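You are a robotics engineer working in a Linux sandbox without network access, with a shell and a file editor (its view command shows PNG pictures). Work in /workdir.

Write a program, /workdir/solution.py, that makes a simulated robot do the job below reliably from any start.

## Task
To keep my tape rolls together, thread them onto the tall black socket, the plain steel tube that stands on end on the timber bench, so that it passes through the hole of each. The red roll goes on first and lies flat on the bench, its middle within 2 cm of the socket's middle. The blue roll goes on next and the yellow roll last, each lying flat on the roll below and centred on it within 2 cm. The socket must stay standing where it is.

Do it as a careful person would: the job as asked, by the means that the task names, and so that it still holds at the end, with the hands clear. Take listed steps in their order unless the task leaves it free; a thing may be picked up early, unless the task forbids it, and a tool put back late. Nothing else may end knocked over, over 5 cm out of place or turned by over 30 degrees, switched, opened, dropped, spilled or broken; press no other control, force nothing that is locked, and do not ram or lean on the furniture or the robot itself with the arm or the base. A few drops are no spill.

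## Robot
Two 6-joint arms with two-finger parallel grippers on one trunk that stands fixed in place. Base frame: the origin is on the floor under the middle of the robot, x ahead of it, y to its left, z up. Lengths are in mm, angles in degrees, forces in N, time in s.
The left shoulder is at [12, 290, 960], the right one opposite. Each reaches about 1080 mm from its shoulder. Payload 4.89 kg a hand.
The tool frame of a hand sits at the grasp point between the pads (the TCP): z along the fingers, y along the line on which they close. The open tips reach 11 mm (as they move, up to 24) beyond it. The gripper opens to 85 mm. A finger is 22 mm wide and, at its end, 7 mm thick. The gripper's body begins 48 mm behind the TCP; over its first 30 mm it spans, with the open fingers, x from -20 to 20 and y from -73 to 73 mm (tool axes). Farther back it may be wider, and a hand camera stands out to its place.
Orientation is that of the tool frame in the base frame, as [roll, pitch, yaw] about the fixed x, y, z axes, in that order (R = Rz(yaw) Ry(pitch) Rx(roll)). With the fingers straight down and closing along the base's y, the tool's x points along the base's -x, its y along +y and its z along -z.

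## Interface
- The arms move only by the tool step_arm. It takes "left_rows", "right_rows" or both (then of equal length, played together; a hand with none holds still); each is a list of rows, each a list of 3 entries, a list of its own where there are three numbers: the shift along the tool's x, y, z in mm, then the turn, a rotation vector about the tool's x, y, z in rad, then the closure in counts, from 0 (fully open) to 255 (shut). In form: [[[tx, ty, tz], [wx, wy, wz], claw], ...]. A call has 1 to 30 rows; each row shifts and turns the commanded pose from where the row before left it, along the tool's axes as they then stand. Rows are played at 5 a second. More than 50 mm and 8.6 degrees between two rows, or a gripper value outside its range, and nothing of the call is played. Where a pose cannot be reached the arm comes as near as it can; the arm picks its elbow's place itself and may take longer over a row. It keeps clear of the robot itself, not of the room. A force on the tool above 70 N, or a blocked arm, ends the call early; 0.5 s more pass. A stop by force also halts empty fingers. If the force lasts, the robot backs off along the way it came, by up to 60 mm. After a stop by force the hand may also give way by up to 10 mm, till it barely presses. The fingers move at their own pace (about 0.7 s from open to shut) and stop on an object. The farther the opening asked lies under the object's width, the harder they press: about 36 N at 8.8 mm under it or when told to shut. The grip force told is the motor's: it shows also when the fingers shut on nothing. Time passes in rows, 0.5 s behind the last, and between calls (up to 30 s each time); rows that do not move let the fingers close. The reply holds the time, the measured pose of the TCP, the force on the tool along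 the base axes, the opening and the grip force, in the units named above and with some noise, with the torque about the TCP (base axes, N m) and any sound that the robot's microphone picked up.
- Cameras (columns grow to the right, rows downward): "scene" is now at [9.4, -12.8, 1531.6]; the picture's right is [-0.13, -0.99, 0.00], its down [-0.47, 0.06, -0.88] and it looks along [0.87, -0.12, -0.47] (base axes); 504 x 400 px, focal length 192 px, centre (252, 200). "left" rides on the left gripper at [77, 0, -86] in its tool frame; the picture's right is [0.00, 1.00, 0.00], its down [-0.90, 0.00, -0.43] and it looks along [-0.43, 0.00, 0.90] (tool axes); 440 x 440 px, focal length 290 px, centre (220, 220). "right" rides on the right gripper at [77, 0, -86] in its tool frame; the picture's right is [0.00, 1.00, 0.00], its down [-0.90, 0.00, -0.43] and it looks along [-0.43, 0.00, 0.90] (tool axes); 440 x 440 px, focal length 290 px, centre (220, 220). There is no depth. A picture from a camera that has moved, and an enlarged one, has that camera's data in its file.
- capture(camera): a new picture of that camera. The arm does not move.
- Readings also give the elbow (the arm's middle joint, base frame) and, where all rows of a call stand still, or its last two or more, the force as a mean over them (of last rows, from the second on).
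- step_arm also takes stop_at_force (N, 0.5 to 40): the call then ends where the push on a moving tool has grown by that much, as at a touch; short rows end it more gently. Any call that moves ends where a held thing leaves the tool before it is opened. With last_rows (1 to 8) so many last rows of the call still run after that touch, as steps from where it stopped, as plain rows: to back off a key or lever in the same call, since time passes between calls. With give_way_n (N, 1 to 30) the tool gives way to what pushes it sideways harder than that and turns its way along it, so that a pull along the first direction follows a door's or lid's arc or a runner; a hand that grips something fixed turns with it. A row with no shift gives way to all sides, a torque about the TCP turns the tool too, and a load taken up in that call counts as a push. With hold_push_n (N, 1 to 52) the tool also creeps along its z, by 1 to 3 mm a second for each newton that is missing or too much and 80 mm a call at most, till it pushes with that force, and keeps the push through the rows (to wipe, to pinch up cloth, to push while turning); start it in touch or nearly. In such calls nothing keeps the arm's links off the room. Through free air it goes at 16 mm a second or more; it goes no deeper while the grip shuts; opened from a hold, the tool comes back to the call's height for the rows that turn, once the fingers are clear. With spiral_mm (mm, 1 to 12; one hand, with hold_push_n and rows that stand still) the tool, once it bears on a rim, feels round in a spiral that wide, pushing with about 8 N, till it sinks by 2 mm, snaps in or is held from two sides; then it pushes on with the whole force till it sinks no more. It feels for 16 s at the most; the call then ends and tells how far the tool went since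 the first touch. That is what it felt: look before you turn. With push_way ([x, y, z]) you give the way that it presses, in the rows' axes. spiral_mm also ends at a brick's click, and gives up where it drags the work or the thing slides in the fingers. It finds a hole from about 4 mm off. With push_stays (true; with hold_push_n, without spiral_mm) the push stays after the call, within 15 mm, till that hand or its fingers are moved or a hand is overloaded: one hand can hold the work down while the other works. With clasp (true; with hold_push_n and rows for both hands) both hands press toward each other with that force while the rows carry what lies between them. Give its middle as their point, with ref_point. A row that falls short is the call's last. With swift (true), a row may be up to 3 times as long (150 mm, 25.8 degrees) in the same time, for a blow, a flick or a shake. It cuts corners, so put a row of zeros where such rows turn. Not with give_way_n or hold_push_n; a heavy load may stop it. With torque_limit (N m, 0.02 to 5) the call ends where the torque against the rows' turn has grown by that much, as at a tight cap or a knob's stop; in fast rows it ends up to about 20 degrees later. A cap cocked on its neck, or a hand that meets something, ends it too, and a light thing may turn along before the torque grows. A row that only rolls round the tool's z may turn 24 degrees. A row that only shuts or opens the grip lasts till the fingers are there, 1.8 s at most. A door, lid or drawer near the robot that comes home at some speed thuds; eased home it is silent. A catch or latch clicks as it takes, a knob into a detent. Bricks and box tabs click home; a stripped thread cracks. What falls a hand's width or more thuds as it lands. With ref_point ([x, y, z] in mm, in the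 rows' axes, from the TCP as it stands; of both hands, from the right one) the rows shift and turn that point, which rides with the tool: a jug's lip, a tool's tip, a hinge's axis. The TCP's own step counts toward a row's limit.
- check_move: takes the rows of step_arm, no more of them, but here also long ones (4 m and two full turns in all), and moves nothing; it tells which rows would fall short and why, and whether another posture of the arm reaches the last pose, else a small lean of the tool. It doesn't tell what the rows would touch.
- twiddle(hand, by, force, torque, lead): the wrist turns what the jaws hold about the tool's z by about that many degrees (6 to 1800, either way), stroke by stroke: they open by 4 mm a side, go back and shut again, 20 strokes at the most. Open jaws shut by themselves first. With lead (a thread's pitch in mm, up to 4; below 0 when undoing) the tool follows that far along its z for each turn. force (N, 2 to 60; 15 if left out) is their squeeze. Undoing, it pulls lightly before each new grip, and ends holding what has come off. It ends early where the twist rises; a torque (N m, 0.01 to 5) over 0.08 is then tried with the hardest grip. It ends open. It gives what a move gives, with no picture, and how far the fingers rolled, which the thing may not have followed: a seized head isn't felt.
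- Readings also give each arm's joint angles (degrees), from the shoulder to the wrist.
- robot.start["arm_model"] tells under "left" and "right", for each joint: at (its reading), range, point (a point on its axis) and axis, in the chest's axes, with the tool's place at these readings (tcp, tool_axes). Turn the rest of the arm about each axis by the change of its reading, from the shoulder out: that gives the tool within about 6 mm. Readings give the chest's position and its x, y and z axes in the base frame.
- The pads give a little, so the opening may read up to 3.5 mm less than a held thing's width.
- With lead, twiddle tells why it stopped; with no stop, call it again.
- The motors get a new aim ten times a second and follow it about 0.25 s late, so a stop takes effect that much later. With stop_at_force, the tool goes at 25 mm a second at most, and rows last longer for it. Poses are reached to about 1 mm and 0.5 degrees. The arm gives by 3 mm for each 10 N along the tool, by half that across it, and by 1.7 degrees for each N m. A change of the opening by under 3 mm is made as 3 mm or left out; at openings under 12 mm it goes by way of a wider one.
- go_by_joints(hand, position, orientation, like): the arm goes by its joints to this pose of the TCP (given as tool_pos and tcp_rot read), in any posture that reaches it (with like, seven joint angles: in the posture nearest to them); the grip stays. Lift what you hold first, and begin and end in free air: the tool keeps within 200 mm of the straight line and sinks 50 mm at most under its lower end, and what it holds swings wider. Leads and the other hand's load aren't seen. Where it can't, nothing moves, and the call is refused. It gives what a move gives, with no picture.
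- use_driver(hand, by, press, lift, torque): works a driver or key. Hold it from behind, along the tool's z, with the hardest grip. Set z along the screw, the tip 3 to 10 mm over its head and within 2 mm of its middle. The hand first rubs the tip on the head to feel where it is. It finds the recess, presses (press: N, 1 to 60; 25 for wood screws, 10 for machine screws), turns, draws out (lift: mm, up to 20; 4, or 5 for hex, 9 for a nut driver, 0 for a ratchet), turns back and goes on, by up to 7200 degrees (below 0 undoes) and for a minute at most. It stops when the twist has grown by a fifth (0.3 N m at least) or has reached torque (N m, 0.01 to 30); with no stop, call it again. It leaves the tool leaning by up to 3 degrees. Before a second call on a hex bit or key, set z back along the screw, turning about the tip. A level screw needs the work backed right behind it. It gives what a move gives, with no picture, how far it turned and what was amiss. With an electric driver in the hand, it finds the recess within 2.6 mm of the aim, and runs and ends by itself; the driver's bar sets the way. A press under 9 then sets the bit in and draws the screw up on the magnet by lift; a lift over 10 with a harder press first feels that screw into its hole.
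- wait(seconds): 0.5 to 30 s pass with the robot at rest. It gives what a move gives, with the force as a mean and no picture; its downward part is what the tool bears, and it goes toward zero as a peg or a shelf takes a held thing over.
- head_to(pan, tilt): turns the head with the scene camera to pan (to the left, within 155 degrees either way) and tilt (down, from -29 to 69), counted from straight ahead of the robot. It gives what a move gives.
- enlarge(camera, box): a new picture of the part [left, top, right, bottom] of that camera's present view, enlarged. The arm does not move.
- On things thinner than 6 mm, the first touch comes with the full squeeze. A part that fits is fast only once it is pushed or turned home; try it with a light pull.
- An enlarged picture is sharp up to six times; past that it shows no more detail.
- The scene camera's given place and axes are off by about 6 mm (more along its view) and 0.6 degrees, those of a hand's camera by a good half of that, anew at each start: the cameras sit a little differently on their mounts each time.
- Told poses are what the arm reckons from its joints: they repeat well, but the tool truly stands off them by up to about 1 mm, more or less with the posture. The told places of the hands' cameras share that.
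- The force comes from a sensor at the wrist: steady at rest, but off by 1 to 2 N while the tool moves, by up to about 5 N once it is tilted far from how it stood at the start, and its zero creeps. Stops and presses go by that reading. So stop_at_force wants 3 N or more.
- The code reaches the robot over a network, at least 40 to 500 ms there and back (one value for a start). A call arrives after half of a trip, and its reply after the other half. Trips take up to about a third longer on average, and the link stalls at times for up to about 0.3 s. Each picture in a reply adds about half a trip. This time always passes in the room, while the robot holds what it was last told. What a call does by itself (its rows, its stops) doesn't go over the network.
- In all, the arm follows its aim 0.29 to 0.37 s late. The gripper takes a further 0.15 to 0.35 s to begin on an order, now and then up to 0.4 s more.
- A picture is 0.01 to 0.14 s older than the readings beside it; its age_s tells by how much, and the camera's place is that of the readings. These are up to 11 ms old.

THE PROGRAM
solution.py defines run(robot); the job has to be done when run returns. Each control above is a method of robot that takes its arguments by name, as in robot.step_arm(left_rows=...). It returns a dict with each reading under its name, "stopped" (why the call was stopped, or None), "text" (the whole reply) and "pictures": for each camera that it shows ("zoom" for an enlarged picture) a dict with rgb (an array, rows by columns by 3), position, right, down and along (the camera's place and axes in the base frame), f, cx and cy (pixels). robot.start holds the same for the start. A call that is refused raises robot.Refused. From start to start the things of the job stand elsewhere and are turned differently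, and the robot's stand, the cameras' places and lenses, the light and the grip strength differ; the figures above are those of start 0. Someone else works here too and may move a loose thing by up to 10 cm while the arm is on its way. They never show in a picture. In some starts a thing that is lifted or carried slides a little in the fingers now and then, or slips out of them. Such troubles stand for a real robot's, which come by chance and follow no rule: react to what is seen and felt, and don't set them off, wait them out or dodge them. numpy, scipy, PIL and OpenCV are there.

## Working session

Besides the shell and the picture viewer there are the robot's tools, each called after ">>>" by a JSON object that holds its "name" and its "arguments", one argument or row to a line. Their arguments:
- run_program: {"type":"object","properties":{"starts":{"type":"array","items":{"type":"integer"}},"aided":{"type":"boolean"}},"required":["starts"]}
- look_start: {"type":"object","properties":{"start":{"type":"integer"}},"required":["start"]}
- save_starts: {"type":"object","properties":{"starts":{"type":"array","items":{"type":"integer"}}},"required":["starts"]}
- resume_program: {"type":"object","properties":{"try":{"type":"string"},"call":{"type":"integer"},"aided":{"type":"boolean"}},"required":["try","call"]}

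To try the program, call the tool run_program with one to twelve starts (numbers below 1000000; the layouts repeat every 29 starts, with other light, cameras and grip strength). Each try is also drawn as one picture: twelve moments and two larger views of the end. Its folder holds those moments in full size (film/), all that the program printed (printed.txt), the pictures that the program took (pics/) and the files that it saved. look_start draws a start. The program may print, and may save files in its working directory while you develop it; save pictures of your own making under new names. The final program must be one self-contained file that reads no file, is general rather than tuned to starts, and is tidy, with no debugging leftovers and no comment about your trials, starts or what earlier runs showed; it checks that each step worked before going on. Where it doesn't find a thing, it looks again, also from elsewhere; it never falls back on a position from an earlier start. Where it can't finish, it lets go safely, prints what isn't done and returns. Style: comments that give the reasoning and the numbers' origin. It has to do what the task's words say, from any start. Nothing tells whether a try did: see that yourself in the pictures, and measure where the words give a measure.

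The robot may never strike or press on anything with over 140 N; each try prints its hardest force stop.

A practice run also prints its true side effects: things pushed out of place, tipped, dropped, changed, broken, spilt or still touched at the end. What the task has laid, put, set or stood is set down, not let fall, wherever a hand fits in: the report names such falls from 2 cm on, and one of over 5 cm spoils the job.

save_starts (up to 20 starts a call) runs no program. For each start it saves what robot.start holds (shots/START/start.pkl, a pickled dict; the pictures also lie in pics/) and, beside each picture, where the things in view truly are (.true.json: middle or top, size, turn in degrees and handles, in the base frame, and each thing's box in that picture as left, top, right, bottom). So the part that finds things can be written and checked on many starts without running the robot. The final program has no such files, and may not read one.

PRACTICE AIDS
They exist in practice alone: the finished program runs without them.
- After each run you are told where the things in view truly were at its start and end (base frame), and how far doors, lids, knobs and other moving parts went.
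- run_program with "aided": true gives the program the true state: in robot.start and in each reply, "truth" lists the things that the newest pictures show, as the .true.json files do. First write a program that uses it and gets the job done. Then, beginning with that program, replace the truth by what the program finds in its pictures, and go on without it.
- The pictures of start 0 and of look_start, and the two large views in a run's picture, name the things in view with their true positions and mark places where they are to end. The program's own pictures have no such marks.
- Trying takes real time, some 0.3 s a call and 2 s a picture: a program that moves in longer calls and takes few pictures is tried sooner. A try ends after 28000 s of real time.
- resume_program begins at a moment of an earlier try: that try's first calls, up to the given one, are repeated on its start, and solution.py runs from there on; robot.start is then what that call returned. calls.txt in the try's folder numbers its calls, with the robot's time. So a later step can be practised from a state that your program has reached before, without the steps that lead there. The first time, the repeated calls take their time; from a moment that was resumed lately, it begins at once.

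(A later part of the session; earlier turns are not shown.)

>>> {"name": "run_program", "arguments": {
  "starts": [7,10,13,16,20,23]
}}

```text
start 7: the program ran to its end; ended at 453 s after 196 calls; force stops 0; side effects: none; picture: runs/018_start7/film.png
truly, at the start (base frame, mm): tape roll middle [680.0, 150.0, 1080.0], turned -90.0 degrees; timber bench middle part top [810.0, 540.0, 1070.0], turned -90.0 degrees; tape roll middle [751.0, -214.0, 1080.0], turned 169.0 degrees; tape roll middle [626.0, -41.0, 1080.0], turned 157.0 degrees; impact socket middle [831.0, -30.0, 1107.0], turned -90.0 degrees; funnel middle [670.0, 600.0, 1140.0], turned -90.0 degrees; wax tin middle [680.0, 470.0, 1135.0], turned -90.0 degrees; flashlight middle [683.0, 720.0, 1088.0], turned -90.0 degrees; screwdriver middle [630.0, 790.0, 1084.0], turned -90.0 degrees; tackle box lid latch middle [783.0, 600.0, 1295.0], turned to 0.0 degrees (shut 0.0, open 70.0); shop rag middle [644.0, -200.0, 1071.0], its own corners [[591.0, -101.0, 1071.0], [599.0, -300.0, 1071.0], [604.0, -302.0, 1073.0], [592.0, -104.0, 1074.0]], 52% lying open
truly, at the end (base frame, mm): tape roll middle [830.0, -30.0, 1080.0], turned -172.0 degrees; timber bench middle part top [810.0, 540.0, 1070.0], turned -90.0 degrees; tape roll middle [829.0, -31.0, 1099.0], turned -165.0 degrees; tape roll middle [829.0, -30.0, 1118.0], turned 171.0 degrees; impact socket middle [831.0, -30.0, 1107.0], turned -90.0 degrees; shop rag middle [644.0, -200.0, 1071.0], its own corners [[591.0, -101.0, 1071.0], [599.0, -300.0, 1071.0], [604.0, -302.0, 1073.0], [592.0, -104.0, 1074.0]], 52% lying open; hardware pack middle [720.0, -400.0, 1125.0], turned -76.0 degrees; screwdriver middle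 [630.0, 790.0, 1084.0], turned -90.0 degrees; funnel middle [670.0, 600.0, 1140.0], turned -90.0 degrees; flashlight middle [683.0, 720.0, 1088.0], turned -90.0 degrees; tackle box lid latch middle [783.0, 600.0, 1295.0], turned to 0.0 degrees (shut 0.0, open 70.0); wax tin middle [680.0, 470.0, 1135.0], turned -90.0 degrees; clamp middle [900.0, -335.0, 1195.0], turned -90.0 degrees
truly, parts that move: tackle box lid latch turns from 0 (shut) to 70 (open) degrees: 0 at the start, 0 to 0 on the way, 0 at the end; black tool case lid turns from 0 (shut) to 105 (open) degrees: -0 at the start, -0 to -0 on the way, -0 at the end
staged drop 51 mm short
staged drop 67 mm short
the blue roll hangs askew in the fingers
staged drop 63 mm short
Done: the red, blue and yellow rolls lie on the socket in that order.

start 10: the program ran to its end; ended at 314 s after 145 calls; force stops 0; side effects: none; picture: runs/018_start10/film.png
truly, at the start (base frame, mm): tape roll middle [708.0, 199.0, 1080.0], turned -121.0 degrees; timber bench middle part top [810.0, 540.0, 1070.0], turned -90.0 degrees; tape roll middle [807.0, -148.0, 1080.0], turned 165.0 degrees; tape roll middle [658.0, 44.0, 1080.0], turned 83.0 degrees; impact socket middle [807.0, -34.0, 1107.0], turned -90.0 degrees; shop rag middle [644.0, -200.0, 1071.0], its own corners [[591.0, -101.0, 1071.0], [599.0, -300.0, 1071.0], [604.0, -302.0, 1073.0], [592.0, -104.0, 1074.0]], 52% lying open; funnel middle [670.0, 600.0, 1140.0], turned -90.0 degrees; wax tin middle [680.0, 470.0, 1135.0], turned -90.0 degrees; flashlight middle [683.0, 720.0, 1088.0], turned -90.0 degrees; screwdriver middle [630.0, 790.0, 1084.0], turned -90.0 degrees; tackle box lid latch middle [783.0, 600.0, 1295.0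], turned to 0.0 degrees (shut 0.0, open 70.0)
truly, at the end (base frame, mm): tape roll middle [805.0, -32.0, 1080.0], turned -174.0 degrees; timber bench middle part top [810.0, 540.0, 1070.0], turned -90.0 degrees; tape roll middle [821.0, -71.0, 1110.0], turned 179.0 degrees; tape roll middle [658.0, 44.0, 1080.0], turned 83.0 degrees; impact socket middle [807.0, -35.0, 1107.0], turned -89.0 degrees; shop rag middle [644.0, -200.0, 1071.0], its own corners [[591.0, -101.0, 1071.0], [599.0, -300.0, 1071.0], [604.0, -302.0, 1073.0], [592.0, -104.0, 1074.0]], 52% lying open; hardware pack middle [720.0, -400.0, 1125.0], turned -76.0 degrees; screwdriver middle [630.0, 790.0, 1084.0], turned -90.0 degrees; funnel middle [670.0, 600.0, 1140.0], turned -90.0 degrees; flashlight middle [683.0, 720.0, 1088.0], turned -90.0 degrees; tackle box lid latch middle [783.0, 600.0, 1295.0], turned to 0.0 degrees (shut 0.0, open 70.0); wax tin middle [680.0, 470.0, 1135.0], turned -90.0 degrees; clamp middle [900.0, -335.0, 1195.0], turned -90.0 degrees
truly, parts that move: tackle box lid latch turns from 0 (shut) to 70 (open) degrees: 0 at the start, 0 to 0 on the way, 0 at the end; tackle box second drawer slides from 0 (shut) to 134 (open) mm: 0 at the start, 0 to 0 on the way, 0 at the end; tackle box top drawer slides from 0 (shut) to 134 (open) mm: 0 at the start, 0 to 0 on the way, 0 at the end; tackle box bottom drawer slides from 0 (shut) to 134 (open) mm: 0 at the start, 0 to 0 on the way, 0 at the end; black tool case lid turns from 0 (shut) to 105 (open) degrees: -0 at the start, -0 to -0 on the way, -0 at the end; black chest third drawer slides from 0 (shut) to 213 (open) mm: 0 at the start, 0 to 0 on the way, 0 at the end; black chest fourth drawer slides from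 0 (shut) to 213 (open) mm: 0 at the start, 0 to 0 on the way, 0 at the end
the red roll slipped out of the fingers
staged drop 41 mm short
no hand has room for the blue roll
no hand has room for the blue roll
Not done: these rolls were not seen on the socket: blue, yellow

start 13: the program ran to its end; ended at 450 s after 211 calls; force stops 0; side effects: tape roll was dropped, not set down; picture: runs/018_start13/film.png
truly, at the start (base frame, mm): tape roll middle [711.0, 188.0, 1080.0], turned -84.0 degrees; tape roll middle [764.0, -207.0, 1080.0], turned -49.0 degrees; tape roll middle [680.0, -47.0, 1080.0], turned -85.0 degrees; impact socket middle [856.0, -17.0, 1107.0], turned -90.0 degrees; shop rag middle [644.0, -200.0, 1071.0], its own corners [[591.0, -101.0, 1071.0], [599.0, -300.0, 1071.0], [604.0, -302.0, 1073.0], [592.0, -104.0, 1074.0]], 52% lying open; polish tin middle [670.0, 310.0, 1130.0], turned -90.0 degrees
truly, at the end (base frame, mm): tape roll middle [856.0, -16.0, 1080.0], turned -69.0 degrees; timber bench middle part top [810.0, 540.0, 1070.0], turned -90.0 degrees; tape roll middle [829.0, -90.0, 1080.0], turned -44.0 degrees; tape roll middle [680.0, -47.0, 1080.0], turned -85.0 degrees; impact socket middle [856.0, -17.0, 1107.0], turned -90.0 degrees; polish tin middle [670.0, 310.0, 1130.0], turned -90.0 degrees; wax tin middle [680.0, 470.0, 1135.0], turned -90.0 degrees; screwdriver middle [630.0, -720.0, 1085.0], turned -90.0 degrees; funnel middle [670.0, 600.0, 1140.0], turned -90.0 degrees; screwdriver middle [630.0, -980.0, 1085.0], turned -90.0 degrees; black chest third drawer middle [798.0, -840.0, 1305.0], slid to 0.0 (shut 0.0, open 213.0); black chest fourth drawer middle [801.0, -840.0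, 1377.0], slid to 0.0 (shut 0.0, open 213.0)
truly, parts that move: tackle box lid latch turns from 0 (shut) to 70 (open) degrees: 0 at the start, 0 to 0 on the way, 0 at the end; tackle box top drawer slides from 0 (shut) to 134 (open) mm: 0 at the start, 0 to 0 on the way, 0 at the end; tackle box second drawer slides from 0 (shut) to 134 (open) mm: 0 at the start, 0 to 0 on the way, 0 at the end; tackle box bottom drawer slides from 0 (shut) to 134 (open) mm: 0 at the start, 0 to 0 on the way, 0 at the end; black tool case lid turns from 0 (shut) to 105 (open) degrees: -0 at the start, -0 to -0 on the way, -0 at the end; black chest third drawer slides from 0 (shut) to 213 (open) mm: 0 at the start, 0 to 0 on the way, 0 at the end; black chest fourth drawer slides from 0 (shut) to 213 (open) mm: 0 at the start, 0 to 0 on the way, 0 at the end
the red roll slipped out of the fingers
staged drop 66 mm short
the blue roll slipped out of the fingers
staged drop 57 mm short
the blue roll slipped out of the fingers
no hand has room for the blue roll
no hand has room for the blue roll
Not done: these rolls were not seen on the socket: blue, yellow

start 16: the program ran to its end; ended at 303 s after 167 calls; force stops 0; side effects: none; picture: runs/018_start16/film.png
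truly, at the start (base frame, mm): tape roll middle [673.0, 236.0, 1080.0], turned 37.0 degrees; tape roll middle [773.0, -194.0, 1080.0], turned -61.0 degrees; tape roll middle [649.0, 115.0, 1080.0], turned 97.0 degrees; impact socket middle [897.0, 8.0, 1107.0], turned -90.0 degrees; shop rag middle [644.0, -150.0, 1071.0], its own corners [[591.0, -51.0, 1071.0], [599.0, -250.0, 1071.0], [604.0, -252.0, 1073.0], [592.0, -54.0, 1074.0]], 52% lying open; polish tin middle [670.0, 360.0, 1130.0], turned -90.0 degrees
truly, at the end (base frame, mm): tape roll middle [894.0, 8.0, 1080.0], turned 53.0 degrees; tape roll middle [895.0, 7.0, 1099.0], turned -39.0 degrees; tape roll middle [895.0, 7.0, 1118.0], turned 103.0 degrees; impact socket middle [897.0, 8.0, 1107.0], turned -90.0 degrees; hardware pack middle [720.0, -350.0, 1125.0], turned -76.0 degrees; shop rag middle [644.0, -150.0, 1071.0], its own corners [[591.0, -51.0, 1071.0], [599.0, -250.0, 1071.0], [604.0, -252.0, 1073.0], [592.0, -54.0, 1074.0]], 52% lying open; funnel middle [670.0, 650.0, 1140.0], turned -90.0 degrees; flashlight middle [683.0, 770.0, 1088.0], turned -90.0 degrees; screwdriver middle [630.0, 840.0, 1084.0], turned -90.0 degrees; tackle box lid latch middle [783.0, 650.0, 1295.0], turned to 0.0 degrees (shut 0.0, open 70.0); wax tin middle [680.0, 520.0, 1135.0], turned -90.0 degrees; tape roll middle [823.0, -550.0, 1203.0], turned -90.0 degrees; clamp middle [900.0, -285.0, 1195.0], turned -90.0 degrees; screwdriver middle [630.0, -670.0, 1085.0], turned -90.0 degrees
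truly, parts that move: tackle box lid latch turns from 0 (shut) to 70 (open) degrees: 0 at the start, 0 to 0 on the way, 0 at the end; tackle box second drawer slides from 0 (shut) to 134 (open) mm: 0 at the start, 0 to 0 on the way, 0 at the end; tackle box top drawer slides from 0 (shut) to 134 (open) mm: 0 at the start, 0 to 0 on the way, 0 at the end; tackle box bottom drawer slides from 0 (shut) to 134 (open) mm: 0 at the start, 0 to 0 on the way, 0 at the end; black tool case lid turns from 0 (shut) to 105 (open) degrees: -0 at the start, -0 to -0 on the way, -0 at the end
staged drop 59 mm short
staged drop 44 mm short
staged drop 53 mm short
Done: the red, blue and yellow rolls lie on the socket in that order.

start 20: the program ran to its end; ended at 256 s after 143 calls; force stops 0; side effects: none; picture: runs/018_start20/film.png
truly, at the start (base frame, mm): tape roll middle [681.0, 195.0, 1080.0], turned 83.0 degrees; tape roll middle [755.0, -165.0, 1080.0], turned 83.0 degrees; tape roll middle [628.0, 26.0, 1079.0], turned 105.0 degrees; impact socket middle [870.0, 8.0, 1107.0], turned -90.0 degrees; shop rag middle [644.0, -200.0, 1071.0], its own corners [[591.0, -101.0, 1071.0], [599.0, -300.0, 1071.0], [604.0, -302.0, 1073.0], [592.0, -104.0, 1074.0]], 52% lying open; polish tin middle [670.0, 310.0, 1130.0], turned -90.0 degrees
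truly, at the end (base frame, mm): tape roll middle [869.0, 8.0, 1080.0], turned 67.0 degrees; tape roll middle [867.0, 8.0, 1099.0], turned -175.0 degrees; tape roll middle [868.0, 7.0, 1118.0], turned 74.0 degrees; impact socket middle [870.0, 8.0, 1107.0], turned -90.0 degrees; shop rag middle [644.0, -200.0, 1071.0], its own corners [[591.0, -101.0, 1071.0], [599.0, -300.0, 1071.0], [604.0, -302.0, 1073.0], [592.0, -104.0, 1074.0]], 52% lying open; hardware pack middle [720.0, -400.0, 1125.0], turned -76.0 degrees; screwdriver middle [630.0, 790.0, 1084.0], turned -90.0 degrees; funnel middle [670.0, 600.0, 1140.0], turned -90.0 degrees; flashlight middle [683.0, 720.0, 1088.0], turned -90.0 degrees; tackle box lid latch middle [783.0, 600.0, 1295.0], turned to 0.0 degrees (shut 0.0, open 70.0); wax tin middle [680.0, 470.0, 1135.0], turned -90.0 degrees; clamp middle [900.0, -335.0, 1195.0], turned -90.0 degrees
truly, parts that move: tackle box lid latch turns from 0 (shut) to 70 (open) degrees: 0 at the start, 0 to 0 on the way, 0 at the end; tackle box second drawer slides from 0 (shut) to 134 (open) mm: 0 at the start, 0 to 0 on the way, 0 at the end; tackle box top drawer slides from 0 (shut) to 134 (open) mm: 0 at the start, 0 to 0 on the way, 0 at the end; tackle box bottom drawer slides from 0 (shut) to 134 (open) mm: 0 at the start, 0 to 0 on the way, 0 at the end; black tool case lid turns from 0 (shut) to 105 (open) degrees: -0 at the start, -0 to -0 on the way, -0 at the end
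staged drop 69 mm short
staged drop 43 mm short
staged drop 48 mm short
Done: the red, blue and yellow rolls lie on the socket in that order.

start 23: the program ran to its end; ended at 257 s after 143 calls; force stops 0; side effects: none; picture: runs/018_start23/film.png
truly, at the start (base frame, mm): tape roll middle [684.0, 223.0, 1080.0], turned -119.0 degrees; tape roll middle [750.0, -95.0, 1080.0], turned 108.0 degrees; tape roll middle [668.0, 37.0, 1080.0], turned -33.0 degrees; impact socket middle [902.0, 47.0, 1107.0], turned -90.0 degrees; shop rag middle [644.0, -150.0, 1071.0], its own corners [[591.0, -51.0, 1071.0], [599.0, -250.0, 1071.0], [604.0, -252.0, 1073.0], [592.0, -54.0, 1074.0]], 52% lying open; polish tin middle [670.0, 360.0, 1130.0], turned -90.0 degrees; hardware pack middle [720.0, -350.0, 1125.0], turned -76.0 degrees
truly, at the end (base frame, mm): tape roll middle [900.0, 48.0, 1080.0], turned 166.0 degrees; tape roll middle [901.0, 47.0, 1099.0], turned 112.0 degrees; tape roll middle [899.0, 47.0, 1118.0], turned -51.0 degrees; impact socket middle [902.0, 47.0, 1107.0], turned -90.0 degrees; hardware pack middle [720.0, -350.0, 1125.0], turned -76.0 degrees; shop rag middle [644.0, -150.0, 1071.0], its own corners [[591.0, -51.0, 1071.0], [599.0, -250.0, 1071.0], [604.0, -252.0, 1073.0], [592.0, -54.0, 1074.0]], 52% lying open; funnel middle [670.0, 650.0, 1140.0], turned -90.0 degrees; flashlight middle [683.0, 770.0, 1088.0], turned -90.0 degrees; tackle box lid latch middle [783.0, 650.0, 1295.0], turned to 0.0 degrees (shut 0.0, open 70.0); wax tin middle [680.0, 520.0, 1135.0], turned -90.0 degrees; tape roll middle [823.0, -550.0, 1203.0], turned -90.0 degrees; clamp middle [900.0, -285.0, 1195.0], turned -90.0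 degrees; screwdriver middle [630.0, -670.0, 1085.0], turned -90.0 degrees
truly, parts that move: tackle box lid latch turns from 0 (shut) to 70 (open) degrees: 0 at the start, 0 to 0 on the way, 0 at the end; black tool case lid turns from 0 (shut) to 105 (open) degrees: -0 at the start, -0 to -0 on the way, -0 at the end
staged drop 41 mm short
staged drop 50 mm short
staged drop 65 mm short
Done: the red, blue and yellow rolls lie on the socket in that order.
```

```bash
cd /workdir && ls && cat build.sh && wc -l src/*.py && cat src/p1_see.py
```

```text
__pycache__
armfit.py
at.py
build.sh
col.py
ed.py
evalclear.py
hooks
kin.py
log.sh
logs.py
mot.py
moved.py
pics
runs
sheet.py
shots
show.py
solution.py
src
src_v1
src_v2
src_v3
start0
stats.py
t1.py
t10.py
t11.py
t12.py
t13.py
t14.py
t15.py
t16.py
t2.py
t3.py
t4.py
t5.py
t6.py
t7.py
t8.py
t9.py
v
cat src/p1_see.py src/p2_arm.py src/p3_job.py > solution.py
if [ "$1" = final ]; then sed -i '/#DBG/d' solution.py
else cat ${1:-hooks/none.py} >> solution.py; fi
python3 -m pyflakes solution.py 2>/dev/null; python3 -m py_compile solution.py
  451 src/p1_see.py
  215 src/p2_arm.py
  415 src/p3_job.py
 1081 total
from collections import Counter
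from contextlib import contextmanager
from itertools import pairwise, product
from typing import NamedTuple

import cv2
import numpy as np
from scipy import ndimage
from scipy.optimize import least_squares
from scipy.spatial.transform import Rotation

def dbg(*a): open("dbg.txt", "a").write(" ".join(str(np.round(x, 1).tolist()) if isinstance(x, (np.ndarray, float)) else str(x) for x in a) + "\n") #DBG
ORDER = ("red", "blue", "yellow")
UP = np.array([0.0, 0.0, 1.0])

# Sizes of the things in mm, as measured on them.
ROLL_R, HOLE_R, ROLL_H = 39.6, 23.7, 19.0
SOCKET_R, SOCKET_H = 15.5, 75.0

# The hand, from its data sheet (tool axes, mm): the open pads' inner faces, their
# half width, and how far the tips reach beyond the TCP.
PAD_Y, PAD_X, TIP_Z = 42.6, 11.0, 11.0
FINGER_ROW = 250  # the open fingers cover the hand camera's picture from about row 255 down

# The grip. An upright hand would bring its palm (48 mm behind the TCP) down on the
# socket. Leaning by 46 degrees, with the TCP 3 mm short of the roll's middle, the
# palm's edge stays 24 mm from that middle, and the wrist 45 mm above the bench.
LEAN, SETBACK = 46.0, 3.0
LEANS = (LEAN, 28.0, 10.0)  # the steeper ones only fetch a roll from close behind something tall
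GRIP_HEIGHT = 18.5    # of the TCP: the tips' corners hang 17 mm under it on a roll
CARRY_HEIGHT = 122.0  # of the TCP: the roll's underside passes 28 mm over the socket
OPEN, GRIP = 0, 66    # counts; 66 asks for 63 mm, over 8.8 mm under a roll: the full squeeze
STEEP = 30.0          # degrees; a roll that a fall has tipped farther is laid flat first
TOUCH = 4.0           # N; the moving sensor is off by up to 2 N
TIGHT, ROOMY = 3.0, 30.0  # mm of clearance: the least that is used, and plenty
ROUNDS = 16  # three rolls and the last look take four; the rest is for troubles

# Places of the TCP for looks over the bench, before its edge and at the height at which
# the hands start. From there the camera covers the bench's whole depth.
LOOK_HEIGHT = 1350.0
STATIONS = [(500, -290), (500, -100), (500, 90), (500, 280)]
SPARE_STATIONS = [(440, -460), (420, -200), (540, 0), (400, 190), (420, 380)]
PARKING = (380, -700)

# The part of the room that is searched and mapped: all that the right hand reaches ahead.
MAP_X, MAP_Y, MAP_HEIGHT, CELL = (480, 1080), (-700, 700), 330, 6.0


# ---------------------------------------------------------------- pictures

class View:
    """A hand camera picture with its geometry and its pixels sorted by colour."""

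    def __init__(self, picture):
        self.rgb = np.asarray(picture["rgb"], np.float32)
        self.axes = np.array([picture["right"], picture["down"], picture["along"]], float)
        self.told = np.array(picture["position"], float)
        self.place = self.told
        self.f = picture["f"]
        self.middle = np.array([picture["cx"], picture["cy"]]) - 0.5  # as an array index

        # Log ratios of the channels, counted from the bench's wood, depend neither on the
        # light's strength nor on the camera's colour cast. Each limit below lies about
        # half way between the wood (0, 0) and the thing's own colour: red (1.0, -0.3),
        # blue (-0.7, -1.1), yellow (-0.1, 1.1); the orange carton has a above 0.06.
        # Glare draws all of them toward grey (-0.28, -0.45), so the limits of red and
        # yellow run along the line from wood to grey, b = 1.6 a.
        log = np.log(cv2.GaussianBlur(self.rgb, (0, 0), 0.8) + 6)
        a, b, light = log[..., 0] - log[..., 1], log[..., 1] - log[..., 2], log.max(2)
        brown = (a > 0.08) & (a < 0.6) & (b > 0.2) & (b < 0.9) & (light > np.log(60))
        if brown.any():
            a, b, light = (c - np.median(c[brown]) for c in (a, b, light))
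        masks = {
            "red": (b - 1.6 * a < -0.75) & (b > -0.6) & (b < 0.3),
            "blue": (b < -0.7) & (a < -0.28),
            "yellow": (b - 1.6 * a > 0.55) & (b > -0.3) & (a < 0.06),
            "wood": (a > -0.1) & (a < 0.14) & (b > -0.18) & (b < 0.28) & (light > -1.2),
            "pale": (light > -0.8) & (a < -0.05) & (b > -0.7) & (b < -0.22),
            # The socket's side mirrors the wood; only its top face is a neutral black.
            "socket": (light < -1.1) & (a < 0.3) & (b > -0.7) & (b < 0.4),
            "socket top": (light < -1.1) & (a < 0.0) & (b > -0.7) & (b < -0.15),
        }
        self.masks = {}
        for name, mask in masks.items():
            # Opening drops the thin seams where two other colours blend into this one.
            mask = cv2.morphologyEx(mask.astype(np.uint8), cv2.MORPH_OPEN, np.ones((3, 3)))
            self.masks[name] = cv2.morphologyEx(mask, cv2.MORPH_CLOSE, np.ones((3, 3)))
        self.masks["any roll"] = np.max([self.masks[name] for name in ORDER], axis=0)

    def correct(self, mount):
        """Put the camera where it truly sits; mount is in the camera's own axes."""
        self.place = self.told + mount @ self.axes

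    def project(self, points):
        local = (points - self.place) @ self.axes.T
        return self.middle + self.f * local[..., :2] / np.maximum(local[..., 2:], 1.0)

    def rays(self, pixels):
        """Directions through pixels, scaled to a depth of 1."""
        return (pixels - self.middle) / self.f @ self.axes[:2] + self.axes[2]

    def sample(self, mask, points):
        """For each point: is it in the picture above the fingers, and is the mask set there?"""
        u, v = np.moveaxis(np.rint(self.project(points)).astype(int), -1, 0)
        rows, columns = mask.shape
        seen = (u >= 0) & (u < columns) & (v >= 0) & (v < FINGER_ROW)
        return seen, seen & (mask[v.clip(0, rows - 1), u.clip(0, columns - 1)] > 0)


def mount_error(views, pose):
    """How far the camera sits off its told place, from where it shows the open pads.

    The told place is off by 3 to 4 mm, more than the 2.6 mm that a roll leaves to each
    pad. pose is the hand's for the last view. The pads stay put in the picture
    and are dark, so they stand out in the brightest of several views.
    """
    view = views[-1]
    bright = np.max([v.rgb.max(2) for v in views], axis=0)
    slope = ndimage.gaussian_filter(bright, 1.0, order=(0, 1))
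    marks = []  # (side, the two ends of a pad's edge, rows and columns where it was seen)

    def columns(ends, rows, mount):
        local = (ends - view.told) @ view.axes.T - mount
        (u0, v0), (u1, v1) = view.middle + view.f * local[:, :2] / local[:, 2:]
        return u0 + (u1 - u0) * (rows - v0) / (v1 - v0)

    mount = np.zeros(3)
    for reach in (22, 5):  # px to each side: first 8 mm of error, then what is left of it
        marks = []
        for side in (-1, 1):
            # The tip's edge and the lower edge of each pad, short of the rounded corner.
            for edge in ([(8, TIP_Z), (-4, TIP_Z)], [(-PAD_X, 3), (-PAD_X, -18)]):
                ends = pose.tcp + np.array([(x, side * PAD_Y, z) for x, z in edge]) @ pose.axes.T
                top, bottom = view.project(ends - mount @ view.axes)[:, 1]
                rows = np.arange(int(top), int(bottom))
                offsets = np.arange(-reach, reach + 0.1, 0.25)
                scan = columns(ends, rows, mount)[:, None] + offsets
                drop = -side * ndimage.map_coordinates(
                    slope, [np.broadcast_to(rows[:, None], scan.shape), scan], order=3)
                marks.append((ends, rows, scan[np.arange(len(rows)), drop.argmax(1)]))
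        fit = least_squares(lambda m: np.concatenate([columns(e, r, m) - u for e, r, u in marks]),
                            mount, loss="soft_l1", f_scale=0.5)
        mount = fit.x
    return mount, np.mean(abs(fit.fun) < 1.5)


# ---------------------------------------------------------------- finding the things

TURN = np.linspace(0, 2 * np.pi, 64, endpoint=False)
CIRCLE = np.column_stack([np.cos(TURN), np.sin(TURN)])


def heading(azimuth):
    return np.array([np.cos(np.radians(azimuth)), np.sin(np.radians(azimuth)), 0.0])


def tipped(tilt, azimuth):
    return UP * np.cos(np.radians(tilt)) + heading(azimuth) * np.sin(np.radians(tilt))


def tilt_of(axis):
    return np.degrees(np.arccos(min(1.0, abs(axis[2]))))


def lattice(xs, ys, zs):
    return np.stack(np.meshgrid(xs, ys, zs, indexing="ij"), -1)


def outside(pixels, corners):
    """Signed distance of pixels from the convex hull of corners (inside: below 0)."""
    return (pixels @ CIRCLE.T - (corners @ CIRCLE.T).max(0)).max(1)


class Tube:
    """A roll, the socket or the socket's top face: a round body with a middle and an axis."""

    def __init__(self, name, centre, axis=UP):
        self.name, self.centre, self.axis = name, np.array(centre, float), axis
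        self.radius = ROLL_R if name in ORDER else SOCKET_R
        self.height = {"socket": SOCKET_H, "socket top": 0.0}.get(name, ROLL_H)
        self.across, self.tilt = np.linalg.svd(axis[None])[2][1:], tilt_of(axis)

    @property
    def bottom(self):
        return self.rims(self.radius)[..., 2].min()

    def moved(self, change):
        """Shifted by change[:3] and tipped by change[3:5], both in mm at the rim."""
        axis = self.axis + change[3:5] @ self.across / self.radius
        return Tube(self.name, self.centre + change[:3], axis / np.linalg.norm(axis))

    def rims(self, radius):
        """The circles of that radius on the lower and on the upper face."""
        ends = self.centre + np.outer([-0.5, 0.5], self.axis * self.height)
        return ends[:, None] + radius * CIRCLE @ self.across

    def corners(self, view):
        return view.project(self.rims(self.radius)).reshape(-1, 2)

    def distance(self, points):
        """Signed distance of points from the body, its hole counted as filled."""
        along = (points - self.centre) @ self.axis
        out = np.linalg.norm((points - self.centre) @ self.across.T, axis=-1) - self.radius
        over = abs(along) - self.height / 2
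        return np.where((out > 0) & (over > 0), np.hypot(out, over), np.maximum(out, over))

    def match(self, view):
        """Overlap (0 to 1) of the expected silhouette with the pixels of its colour nearby."""
        corners = self.corners(view)
        low, high = corners.min(0), corners.max(0)
        fringe = 0.15 * (high - low).min()
        pixels = np.rint(np.linspace(low - fringe, high + fringe, 40)).astype(int)
        pixels = np.stack(np.meshgrid(*pixels.T), -1).reshape(-1, 2)
        gap = outside(pixels, corners)
        seen = ((pixels >= 0) & (pixels < view.rgb.shape[1::-1])).all(1)
        u, v = pixels.T * seen
        coloured = seen & (view.masks[self.name][v, u] > 0) & (gap < fringe)
        body, least = gap < 0, 1
        if self.name in ORDER:
            # The hole's wall loses its colour at a grazing view, so it counts neither way.
            rims = self.rims(HOLE_R)[::1 if (view.place - self.centre) @ self.axis > 0 else -1]
            far, near = (outside(pixels, rim) < 0 for rim in view.project(rims))
            body, coloured = body & ~near, coloured & (far | ~near)
            # Nor does what another roll covers, up to half of the whole.
            least += body.sum() / 2
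            body &= coloured | ~seen | (view.masks["any roll"][v, u] == 0)
        return (body & coloured).sum() / max(least, (body | coloured).sum())


def outline(mask):
    """Points between set and unset pixels, as (column, row)."""
    v, u = np.nonzero(mask[:, 1:] != mask[:, :-1])
    w, x = np.nonzero(mask[1:] != mask[:-1])
    return np.vstack([np.column_stack([u + 0.5, v]), np.column_stack([x, w + 0.5])])


def fit_outline(tube, views, freedoms=3):
    """Move a tube so that its silhouette lies on the edges of its colour in all the views.

    freedoms: 2 shifts it on the level, 3 also in height, 5 also tips it.
    """
    def posed(x):
        return tube.moved(np.append(x[1:], np.zeros(5 - freedoms)))

    def misses(x, sets):
        # x[0]: blur makes a patch of colour a little too fat or too thin. In a single view
        # that looks just like a change of range, so each point also pulls it toward zero.
        guess = posed(x)
        gaps = np.concatenate([outside(points, guess.corners(view)) for view, points in sets])
        return np.append(gaps - x[0], np.full_like(gaps, 0.3 * x[0]))

    x = np.zeros(1 + freedoms)
    outlines = [outline(view.masks[tube.name]) for view in views]
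    for band in (10.0, 4.0, 2.0):  # mm; edges farther off belong to something else
        sets = []
        for view, points in zip(views, outlines):
            width = 1 + band * view.f / np.linalg.norm(tube.centre - view.place)
            near = points[abs(outside(points, posed(x).corners(view))) < width]
            if len(near) > 20:
                sets.append((view, near[::1 + len(near) // 300]))
        if sets:
            x = least_squares(misses, x, args=(sets,), loss="cauchy", f_scale=band / 3, max_nfev=25).x
    return posed(x)


def fit_rims(roll, view):
    """From close above: place and tilt of a roll by the two rims of its upper face.

    Perspective sets a tilted ring's two circles off centre, by about 4 px for 10 degrees.
    """
    paint = view.rgb @ {"red": (1, -1, 0), "blue": (-1, 0, 1), "yellow": (0, 1, -1)}[roll.name]
    paint = ndimage.gaussian_filter(paint, 1.0)
    for reach in (7, 3) * 2:  # px to each side of the expected rim; a steep tilt takes two goes
        offsets = np.arange(-reach, reach + 0.1, 0.25)
        rims = []
        for radius, away in ((ROLL_R, 1), (HOLE_R, -1)):
            rim = view.project(roll.rims(radius)[1])
            out = away * (rim - rim.mean(0))
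            out /= np.linalg.norm(out, axis=1, keepdims=True)
            scan = rim[:, None] + offsets[:, None] * out[:, None]
            drop = -np.gradient(ndimage.map_coordinates(paint, [scan[..., 1], scan[..., 0]], mode="nearest"), axis=1)
            k = drop.argmax(1)
            clear = (k > 0) & (k < len(offsets) - 1) & (drop.max(1) > 0.3 * np.median(drop.max(1)))
            rims.append((radius, scan[np.arange(len(k)), k][clear]))

        def misses(x):
            guess = roll.moved(x)
            return np.concatenate([outside(points, view.project(guess.rims(r)[1])) for r, points in rims] + [x[3:] / 10])

        roll = roll.moved(least_squares(misses, np.zeros(5), loss="cauchy", f_scale=0.7, max_nfev=25).x)
    return roll


def find_roll(name, views, bench=None, up_to=SOCKET_H, guess=None, axes=(UP,)):
    """The roll of that colour that fits the views best; None if nothing fits well.

    Each patch of the colour is tried with these axes, and so is the guess if there is one.
    """
    def support(tube):
        return sum(tube.match(view) for view in views)

    def plausible(tube, best):
        scores = sorted(tube.match(view) for view in views)[-2:]
        height = 0 if bench is None else tube.bottom - bench
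        return scores[-1] > best and scores[0] > 0.42 and -20 < height < up_to

    seeds = [guess] if guess else []
    for view in views:
        count, labels, stats, _ = cv2.connectedComponentsWithStats(view.masks[name])
        for k in range(1, count):
            if stats[k, cv2.CC_STAT_AREA] < 250:  # a fifth of a roll at 500 mm
                continue
            # A ring's longest extent is its diameter: that gives the range to within a
            # sixth, and the other views settle it.
            patch = np.argwhere(labels == k)[:, ::-1].astype(np.float32)
            pixel, radius = cv2.minEnclosingCircle(patch)
            ray = view.rays(np.array(pixel)) * ROLL_R * view.f / radius
            likely = sorted(axes, key=lambda axis: -Tube(name, view.place + ray, axis).match(view))
            seeds.append(max((Tube(name, view.place + ray * scale, axis) for axis in likely[:3]
                              for scale in np.linspace(0.85, 1.15, 11)), key=support))
    fits = [fit_outline(seed, [view for view in views if seed.match(view) > 0.35],
                        freedoms=3 if seed.tilt < STEEP else 5) for seed in seeds]
    # A whole roll scores 0.85 or more, one that the socket partly hides 0.7. Under another
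    # roll as well it scores 0.5, and only a guess can place it.
    found = [roll for roll in fits if plausible(roll, best=0.6)]
    if guess and plausible(guess, best=0.45):
        found.append(guess)
    return max(found, key=support, default=None)


def find_tipped(name, views, bench, flat):
    """A roll that leans steeply or stands on its rim, if that explains the views clearly
    better than the flat one found; else the flat one, which may be None."""
    def score(tube):
        return max(tube.match(view) for view in views) if tube else 0

    if score(flat) > 0.88:
        return flat
    axes = [tipped(tilt, azimuth) for tilt in (40, 60, 80) for azimuth in range(0, 360, 20)]
    roll = find_roll(name, views, bench, axes=axes)
    return roll if score(roll) > max(0.8, score(flat) + 0.07) else flat


def bench_height(views):
    """The height at which most of the rolls lie; None if no roll is seen."""
    bottoms = [roll.bottom for name in ORDER if (roll := find_roll(name, views))]
    return float(np.median(bottoms)) if bottoms else None


def find_socket(views, bench):
    """The bare socket: where most views show a slim black post with light on both sides."""
    places = lattice(np.arange(*MAP_X, 5.0), np.arange(*MAP_Y, 5.0), [bench]).reshape(-1, 1, 3)
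    axis = places + np.outer(np.linspace(5, SOCKET_H - 2, 5), UP)
    votes = np.zeros(len(places))
    for view in views:
        side = np.cross(axis - view.place, UP)
        side /= np.linalg.norm(side, axis=-1, keepdims=True) + 1e-9
        dark = [view.sample(view.masks["socket"], axis + side * SOCKET_R * k)[1].mean(1)
                for k in (-1.6, -0.6, 0.6, 1.6)]
        votes += np.clip(np.minimum(dark[1], dark[2]) - np.maximum(dark[0], dark[3]), 0, None)
    guess = Tube("socket", places[votes.argmax(), 0] + UP * SOCKET_H / 2)
    showing = [v for v in views if guess.match(v) > 0.4]
    if len(showing) < 2:
        return None
    guess = fit_outline(guess, showing, freedoms=2)
    return guess if max(guess.match(v) for v in showing) > 0.65 else None


def socket_at(place, views, bench):
    """The socket, if its top face shows over this place in at least two views."""
    play = np.arange(-9, 9.1, 1.5)  # a roll's hole leaves 8 mm to each side
    places = lattice(place[0] + play, place[1] + play, [bench + SOCKET_H]).reshape(-1, 1, 3)
    rim = Tube("socket top", np.zeros(3)).rims(SOCKET_R)[0]
    scores = []
    for view in views:
        # The shaft is black as well, but only at the top does the black end on the far side.
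        far = rim[rim @ (place - view.place) > 0]
        face, beyond = (view.sample(view.masks["socket"], places + k * far)[1].mean(1)
                        for k in (0.7, 1.4))
        scores.append(face - beyond)
    total = np.sum(scores, axis=0)
    if sum(score[total.argmax()] > 0.6 for score in scores) < 2:
        return None
    return Tube("socket", places[total > 0.9 * total.max(), 0].mean(0) - UP * SOCKET_H / 2)


# ---------------------------------------------------------------- what stands in the way

def flat_cloth(view, views, bench):
    """Mask of the pale patches that lie flat, such as a rag.

    Laid onto the bench's plane, the outline of a flat thing is the same from another
    place too; of a pale tin only the foot, about a quarter of its outline, agrees.
    """
    cloth = np.zeros_like(view.masks["pale"])
    contours, _ = cv2.findContours(view.masks["pale"][:FINGER_ROW], cv2.RETR_EXTERNAL, cv2.CHAIN_APPROX_NONE)
    for contour in contours:
        pixels = contour[:, 0]
        pixels = pixels[((pixels > 0) & (pixels < [cloth.shape[1] - 1, FINGER_ROW - 1])).all(1)]
        if len(pixels) < 60:
            continue
        rays = view.rays(pixels)
        points = view.place + rays * (bench + 2 - view.place[2]) / rays[:, 2:]
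        for other in views:
            if np.linalg.norm(other.place - view.place) > 150:
                edge = cv2.morphologyEx(other.masks["pale"], cv2.MORPH_GRADIENT, np.ones((9, 9)))
                seen, agrees = other.sample(edge, points)
                if seen.mean() > 0.5 and agrees.sum() > 0.8 * seen.sum():
                    cv2.fillPoly(cloth, [contour], 1)
    return cv2.dilate(cloth, np.ones((9, 9)))


class Clutter:
    """Distances to whatever else stands on the bench.

    Space through which some view shows bare wood is free. What is left, where it stands
    on the bench without a gap, is taken as solid; so is all that no view covers.
    """

    def __init__(self, views, bench, known):
        xs, ys = np.arange(*MAP_X, CELL), np.arange(*MAP_Y, CELL)
        zs = bench + np.arange(CELL / 2, MAP_HEIGHT, CELL)
        self.origin = np.array([xs[0], ys[0], zs[0]])
        grid = lattice(xs, ys, zs)
        free, bare = np.zeros(grid.shape[:3], bool), np.zeros(grid.shape[:2], bool)
        for view in views:
            ground = view.masks["wood"].copy()
            for tube in known:  # these are reckoned with by their exact shape
                if tube.match(view) > 0.3:
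                    hull = cv2.convexHull(np.rint(tube.corners(view)).astype(np.int32))
                    cv2.fillConvexPoly(ground, hull, 1)
                    cv2.polylines(ground, [hull], True, 1, 7)  # with its blurred edge and shadow
            bare |= view.sample(ground, grid[:, :, 0])[1]
            free |= view.sample(ground | flat_cloth(view, views, bench), grid)[1]

        # The bench begins where its wood does; rays nearer than that meet the floor.
        before = xs < xs[int(np.median(bare.argmax(0)[bare.any(0)]))] + 3 * CELL
        free[before], bare[before] = True, False
        # Places 30 mm apart where a whole roll would lie on bare wood.
        roomy = CELL * ndimage.distance_transform_edt(bare) > ROLL_R + 10
        self.spots = grid[::5, ::5, 0][roomy[::5, ::5]] - UP * CELL / 2

        gap = free[:, :, :-2] & free[:, :, 1:-1] & free[:, :, 2:]
        self.levels = np.where(gap.any(2), gap.argmax(2), len(zs))
        solid = np.arange(len(zs)) < self.levels[..., None]
        self.field = CELL * np.where(solid, 0.5 - ndimage.distance_transform_edt(solid),
                                     ndimage.distance_transform_edt(~solid) - 0.5)

    def distance(self, points):
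        cells = (points - self.origin) / CELL
        return ndimage.map_coordinates(self.field, cells.T, order=1, mode="nearest")
```

```bash
cd /workdir && cat src/p2_arm.py
```

```text
# ---------------------------------------------------------------- the arms

def turn(vector):
    return cv2.Rodrigues(np.asarray(vector, float))[0]


def turn_between(first, second):
    """Rotation vector from one set of axes to another, in the first one's axes."""
    return Rotation.from_matrix(first.T @ second).as_rotvec()


def leaning(azimuth, lean=LEAN):
    """Tool axes: fingers down and forward along the azimuth, closing level, camera on top."""
    x, z = tipped(90 - lean, azimuth), tipped(180 - lean, azimuth)
    return np.column_stack([x, np.cross(z, x), z])


# Points on the open hand's skin in tool axes. The data sheet gives the tips and the body;
# in between, the fingers widen as the hand camera shows them (z, outer y, half width).
FINGER = ((11, 50, 11), (0, 50, 11), (-3, 60, 11), (-14, 60, 11), (-26, 66, 14), (-37, 73, 14))
SKIN = np.vstack([lattice([-x, x], [-y, -PAD_Y, PAD_Y, y], [z]).reshape(-1, 3) for z, y, x in FINGER]
                 + [lattice([-20, 20], np.linspace(-73, 73, 13), [-48, -63, -78]).reshape(-1, 3)])


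class Pose(NamedTuple):
    """A pose of the TCP with the joint angles that reach it."""
    tcp: np.ndarray
    axes: np.ndarray
    joints: np.ndarray

    @property
    def side(self):
        """With the camera on top, the last joint stands near one of its two ends, so the
        hand points outward (-1) or inward (+1) of the arm's plane, never straight on."""
        return np.sign(self.joints[5])


class Model:
    """Kinematics and shape of an arm. The two are mirror images with like readings."""

    MOVING = [0, 1, 3, 4, 5, 6]  # the third of the seven readings belongs to no joint

    def __init__(self, start, name):
        model = start["arm_model"][name]
        chest, origin = np.array(start["chest axes"]).T, np.array(start["chest position"])
        self.rest, self.range, points, axes = (
            np.array(model[key])[self.MOVING] for key in ("at", "range", "point", "axis"))
        self.points, self.axes = points @ chest.T + origin, axes @ chest.T
        self.axes /= np.linalg.norm(self.axes, axis=1, keepdims=True)
        self.tcp = chest @ model["tcp"] + origin
        self.tool = Rotation.from_matrix(chest @ np.array(model["tool_axes"]).T).as_matrix()

    def forward(self, joints):
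        """The TCP, the tool axes, and a point on each joint's axis with its direction."""
        rotation, shift, points, axes = np.eye(3), np.zeros(3), [], []
        for point, axis, angle in zip(self.points, self.axes, np.radians(joints - self.rest)):
            points.append(rotation @ point + shift)
            axes.append(rotation @ axis)
            rotation = rotation @ turn(axis * angle)
            shift = points[-1] - rotation @ point
        return rotation @ self.tcp + shift, rotation @ self.tool, np.array(points), np.array(axes)

    def solve(self, tcp, axes):
        """The elbow-up Pose for this TCP, or None where a joint would be near its end."""
        joints = np.array([20.0, 30, 90, 160, 90, -180])  # hand leaning forward over the bench
        for _ in range(40):
            at, tool, points, directions = self.forward(joints)
            miss = np.r_[tcp - at, 300 * tool @ turn_between(tool, axes)]  # 1 rad counts as 300 mm
            if np.linalg.norm(miss) < 0.3:
                joints[5] = (joints[5] + 180) % 360 - 180
                spare = np.minimum(joints - self.range[:, 0], self.range[:, 1] - joints)
                # A stretched elbow and a flat wrist are singular: keep off both.
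                usable = spare.min() > 5 and spare[2] > 12 and 25 < joints[4] < 155
                return Pose(tcp, axes, joints) if usable else None
            slope = np.vstack([np.cross(directions, at - points).T, 300 * directions.T])
            step = np.degrees(np.linalg.solve(slope.T @ slope + 25 * np.eye(6), slope.T @ miss))
            joints += step * min(1, 20 / abs(step).max())
        return None

    def at_height(self, pose, height):
        """The Pose straight above or under this one, if the wrist keeps its side."""
        other = self.solve(np.append(pose.tcp[:2], height), pose.axes)
        return other if other and other.side == pose.side else None

    def shape(self, joints, skin):
        """Middles and radii of balls that cover the hand, the wrist and the forearm."""
        tcp, tool, (_, _, elbow, first, second, _), _ = self.forward(joints)
        third = tcp - 242 * tool[:, 2]  # where the last two axes cross
        balls = [tcp + skin @ tool.T, [tcp + tool @ [77, 0, -96]]]
        # The housings are 44 mm in radius in the head camera and end 74 mm past a crossing.
        for start, end in ((tcp - 105 * tool[:, 2], third), (third, second), (second, first), (elbow, first)):
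            length = np.linalg.norm(end - start)
            balls.append(np.linspace(start, end + 30 * (end - start) / length, int(length / 25) + 3))
        balls = np.vstack(balls)
        radii = np.full(len(balls), 44.0)
        radii[:len(skin)], radii[len(skin)] = 0.0, 28.0  # the skin's points; the camera's case
        return balls, radii


class Trouble(Exception):
    """A step did not work; the job is taken up again from a fresh look."""


@contextmanager
def attempt():
    """Report a Trouble and go on."""
    try:
        yield
    except Trouble as trouble:
        print(trouble)


class Hand:
    """One arm with its gripper and its camera."""

    def __init__(self, robot, name):
        self.robot, self.name, self.state = robot, name, robot.start
        self.model = Model(robot.start, name)
        self.inward = 1 if name == "right" else -1  # along y
        self.claw, self.mount = OPEN, None
        self.held = None  # the roll between the fingers, in tool axes

    @property
    def pose(self):
        tcp, angles, joints = (np.array(self.state[f"{self.name}_{key}"])
                               for key in ("tool_pos", "tcp_rot", "joint angles"))
        return Pose(tcp, Rotation.from_euler("xyz", angles, degrees=True).as_matrix(), joints[Model.MOVING])

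    @property
    def roll_between_pads(self):
        # A roll reads 79 to 80 mm across; empty jaws go on to the 63 mm that GRIP asks.
        return 71 < self.state[f"{self.name}_width"] < 83

    @property
    def load(self):
        """The held roll, as it sat in the fingers when it was last seen."""
        tcp, axes, _ = self.pose
        return Tube(self.held.name, tcp + axes @ self.held.centre, axes @ self.held.axis)

    def carries(self, roll):
        tcp, axes, _ = self.pose
        self.held = Tube(roll.name, (roll.centre - tcp) @ axes, roll.axis @ axes)

    def shape(self, joints):
        rims = self.held.rims(ROLL_R)[:, ::4] if self.held else []
        return self.model.shape(joints, np.vstack([SKIN, *rims]))

    def station(self, x, y, side=-1):
        """A Pose at the height for looks, turned as little from straight ahead as may be."""
        for azimuth in sorted(range(-88, 89, 4), key=abs):
            pose = self.model.solve(np.array([x, y * self.inward, LOOK_HEIGHT]), leaning(azimuth))
            if pose and pose.side == side:
                return pose
        raise Trouble("the arm cannot reach a place for a look")

    def play(self, poses, guard=None):
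        """Go through (tcp, axes) poses, one a row. True if a touch ended a guarded move."""
        tcp, axes, rows = self.pose.tcp, self.pose.axes, []
        for next_tcp, next_axes in poses:
            rows.append([((next_tcp - tcp) @ axes).tolist(), turn_between(axes, next_axes).tolist(), self.claw])
            tcp, axes = next_tcp, next_axes
        # The arm follows 0.3 s late: two still rows let it settle for a picture.
        rows += [[[0, 0, 0], [0, 0, 0], self.claw]] * 2
        options = {"stop_at_force": guard} if guard else {}
        for first in range(0, len(rows), 30):
            try:
                self.state = self.robot.step_arm(**{f"{self.name}_rows": rows[first:first + 30]}, **options)
            except self.robot.Refused as refusal:
                raise Trouble(f"a move was refused: {refusal}") from None
            stopped = self.state["stopped"]
            if self.held and (not self.roll_between_pads or "left the tool" in (stopped or "")):
                dbg("slip", stopped, self.state[f"{self.name}_width"], self.pose.tcp) #DBG
                lost, self.held = self.held.name, None
                raise Trouble(f"the {lost} roll slipped out of the fingers")
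            if stopped and guard:
                return True
            if stopped:
                raise Trouble(f"the arm was stopped: {stopped}")
        if np.linalg.norm(self.pose.tcp - tcp) > 5:
            raise Trouble("the arm fell short of its aim")
        return False

    def line(self, tcp, step=30.0, guard=None):
        """Move straight without turning, by at most step mm a row."""
        now = self.pose
        count = int(np.linalg.norm(tcp - now.tcp) / step) + 1
        return self.play([(p, now.axes) for p in np.linspace(now.tcp, tcp, count + 1)[1:]], guard)

    def feel(self, tcp):
        """Move straight at 25 mm a second until something is touched. True if it is."""
        return self.line(tcp, step=5, guard=TOUCH)

    def swing(self, route):
        """Go through Poses evenly in the joints, which keeps each joint within its range."""
        step = 30 if self.held else 42  # mm a row, and 7 degrees; the limits are 50 and 8.6
        poses = []
        for last, goal in pairwise([self.pose, *route]):
            fine = [self.model.forward(q)[:2] for q in np.linspace(last.joints, goal.joints, 21)]
            shift = max(np.linalg.norm(b[0] - a[0]) for a, b in pairwise(fine))
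            angle = max(np.linalg.norm(turn_between(a[1], b[1])) for a, b in pairwise(fine))
            count = int(20 * max(shift / step, np.degrees(angle) / 7)) + 1
            poses += [self.model.forward(q)[:2] for q in np.linspace(last.joints, goal.joints, count + 1)[1:]]
        self.play(poses)

    def jaws(self, claw):
        self.claw, self.held = claw, None
        self.play([self.pose[:2]] * 3)  # they may start 0.75 s late

    def look(self):
        view = View(self.robot.capture(camera=self.name)["pictures"][self.name])
        if self.mount is not None:
            view.correct(self.mount)
        return view
```

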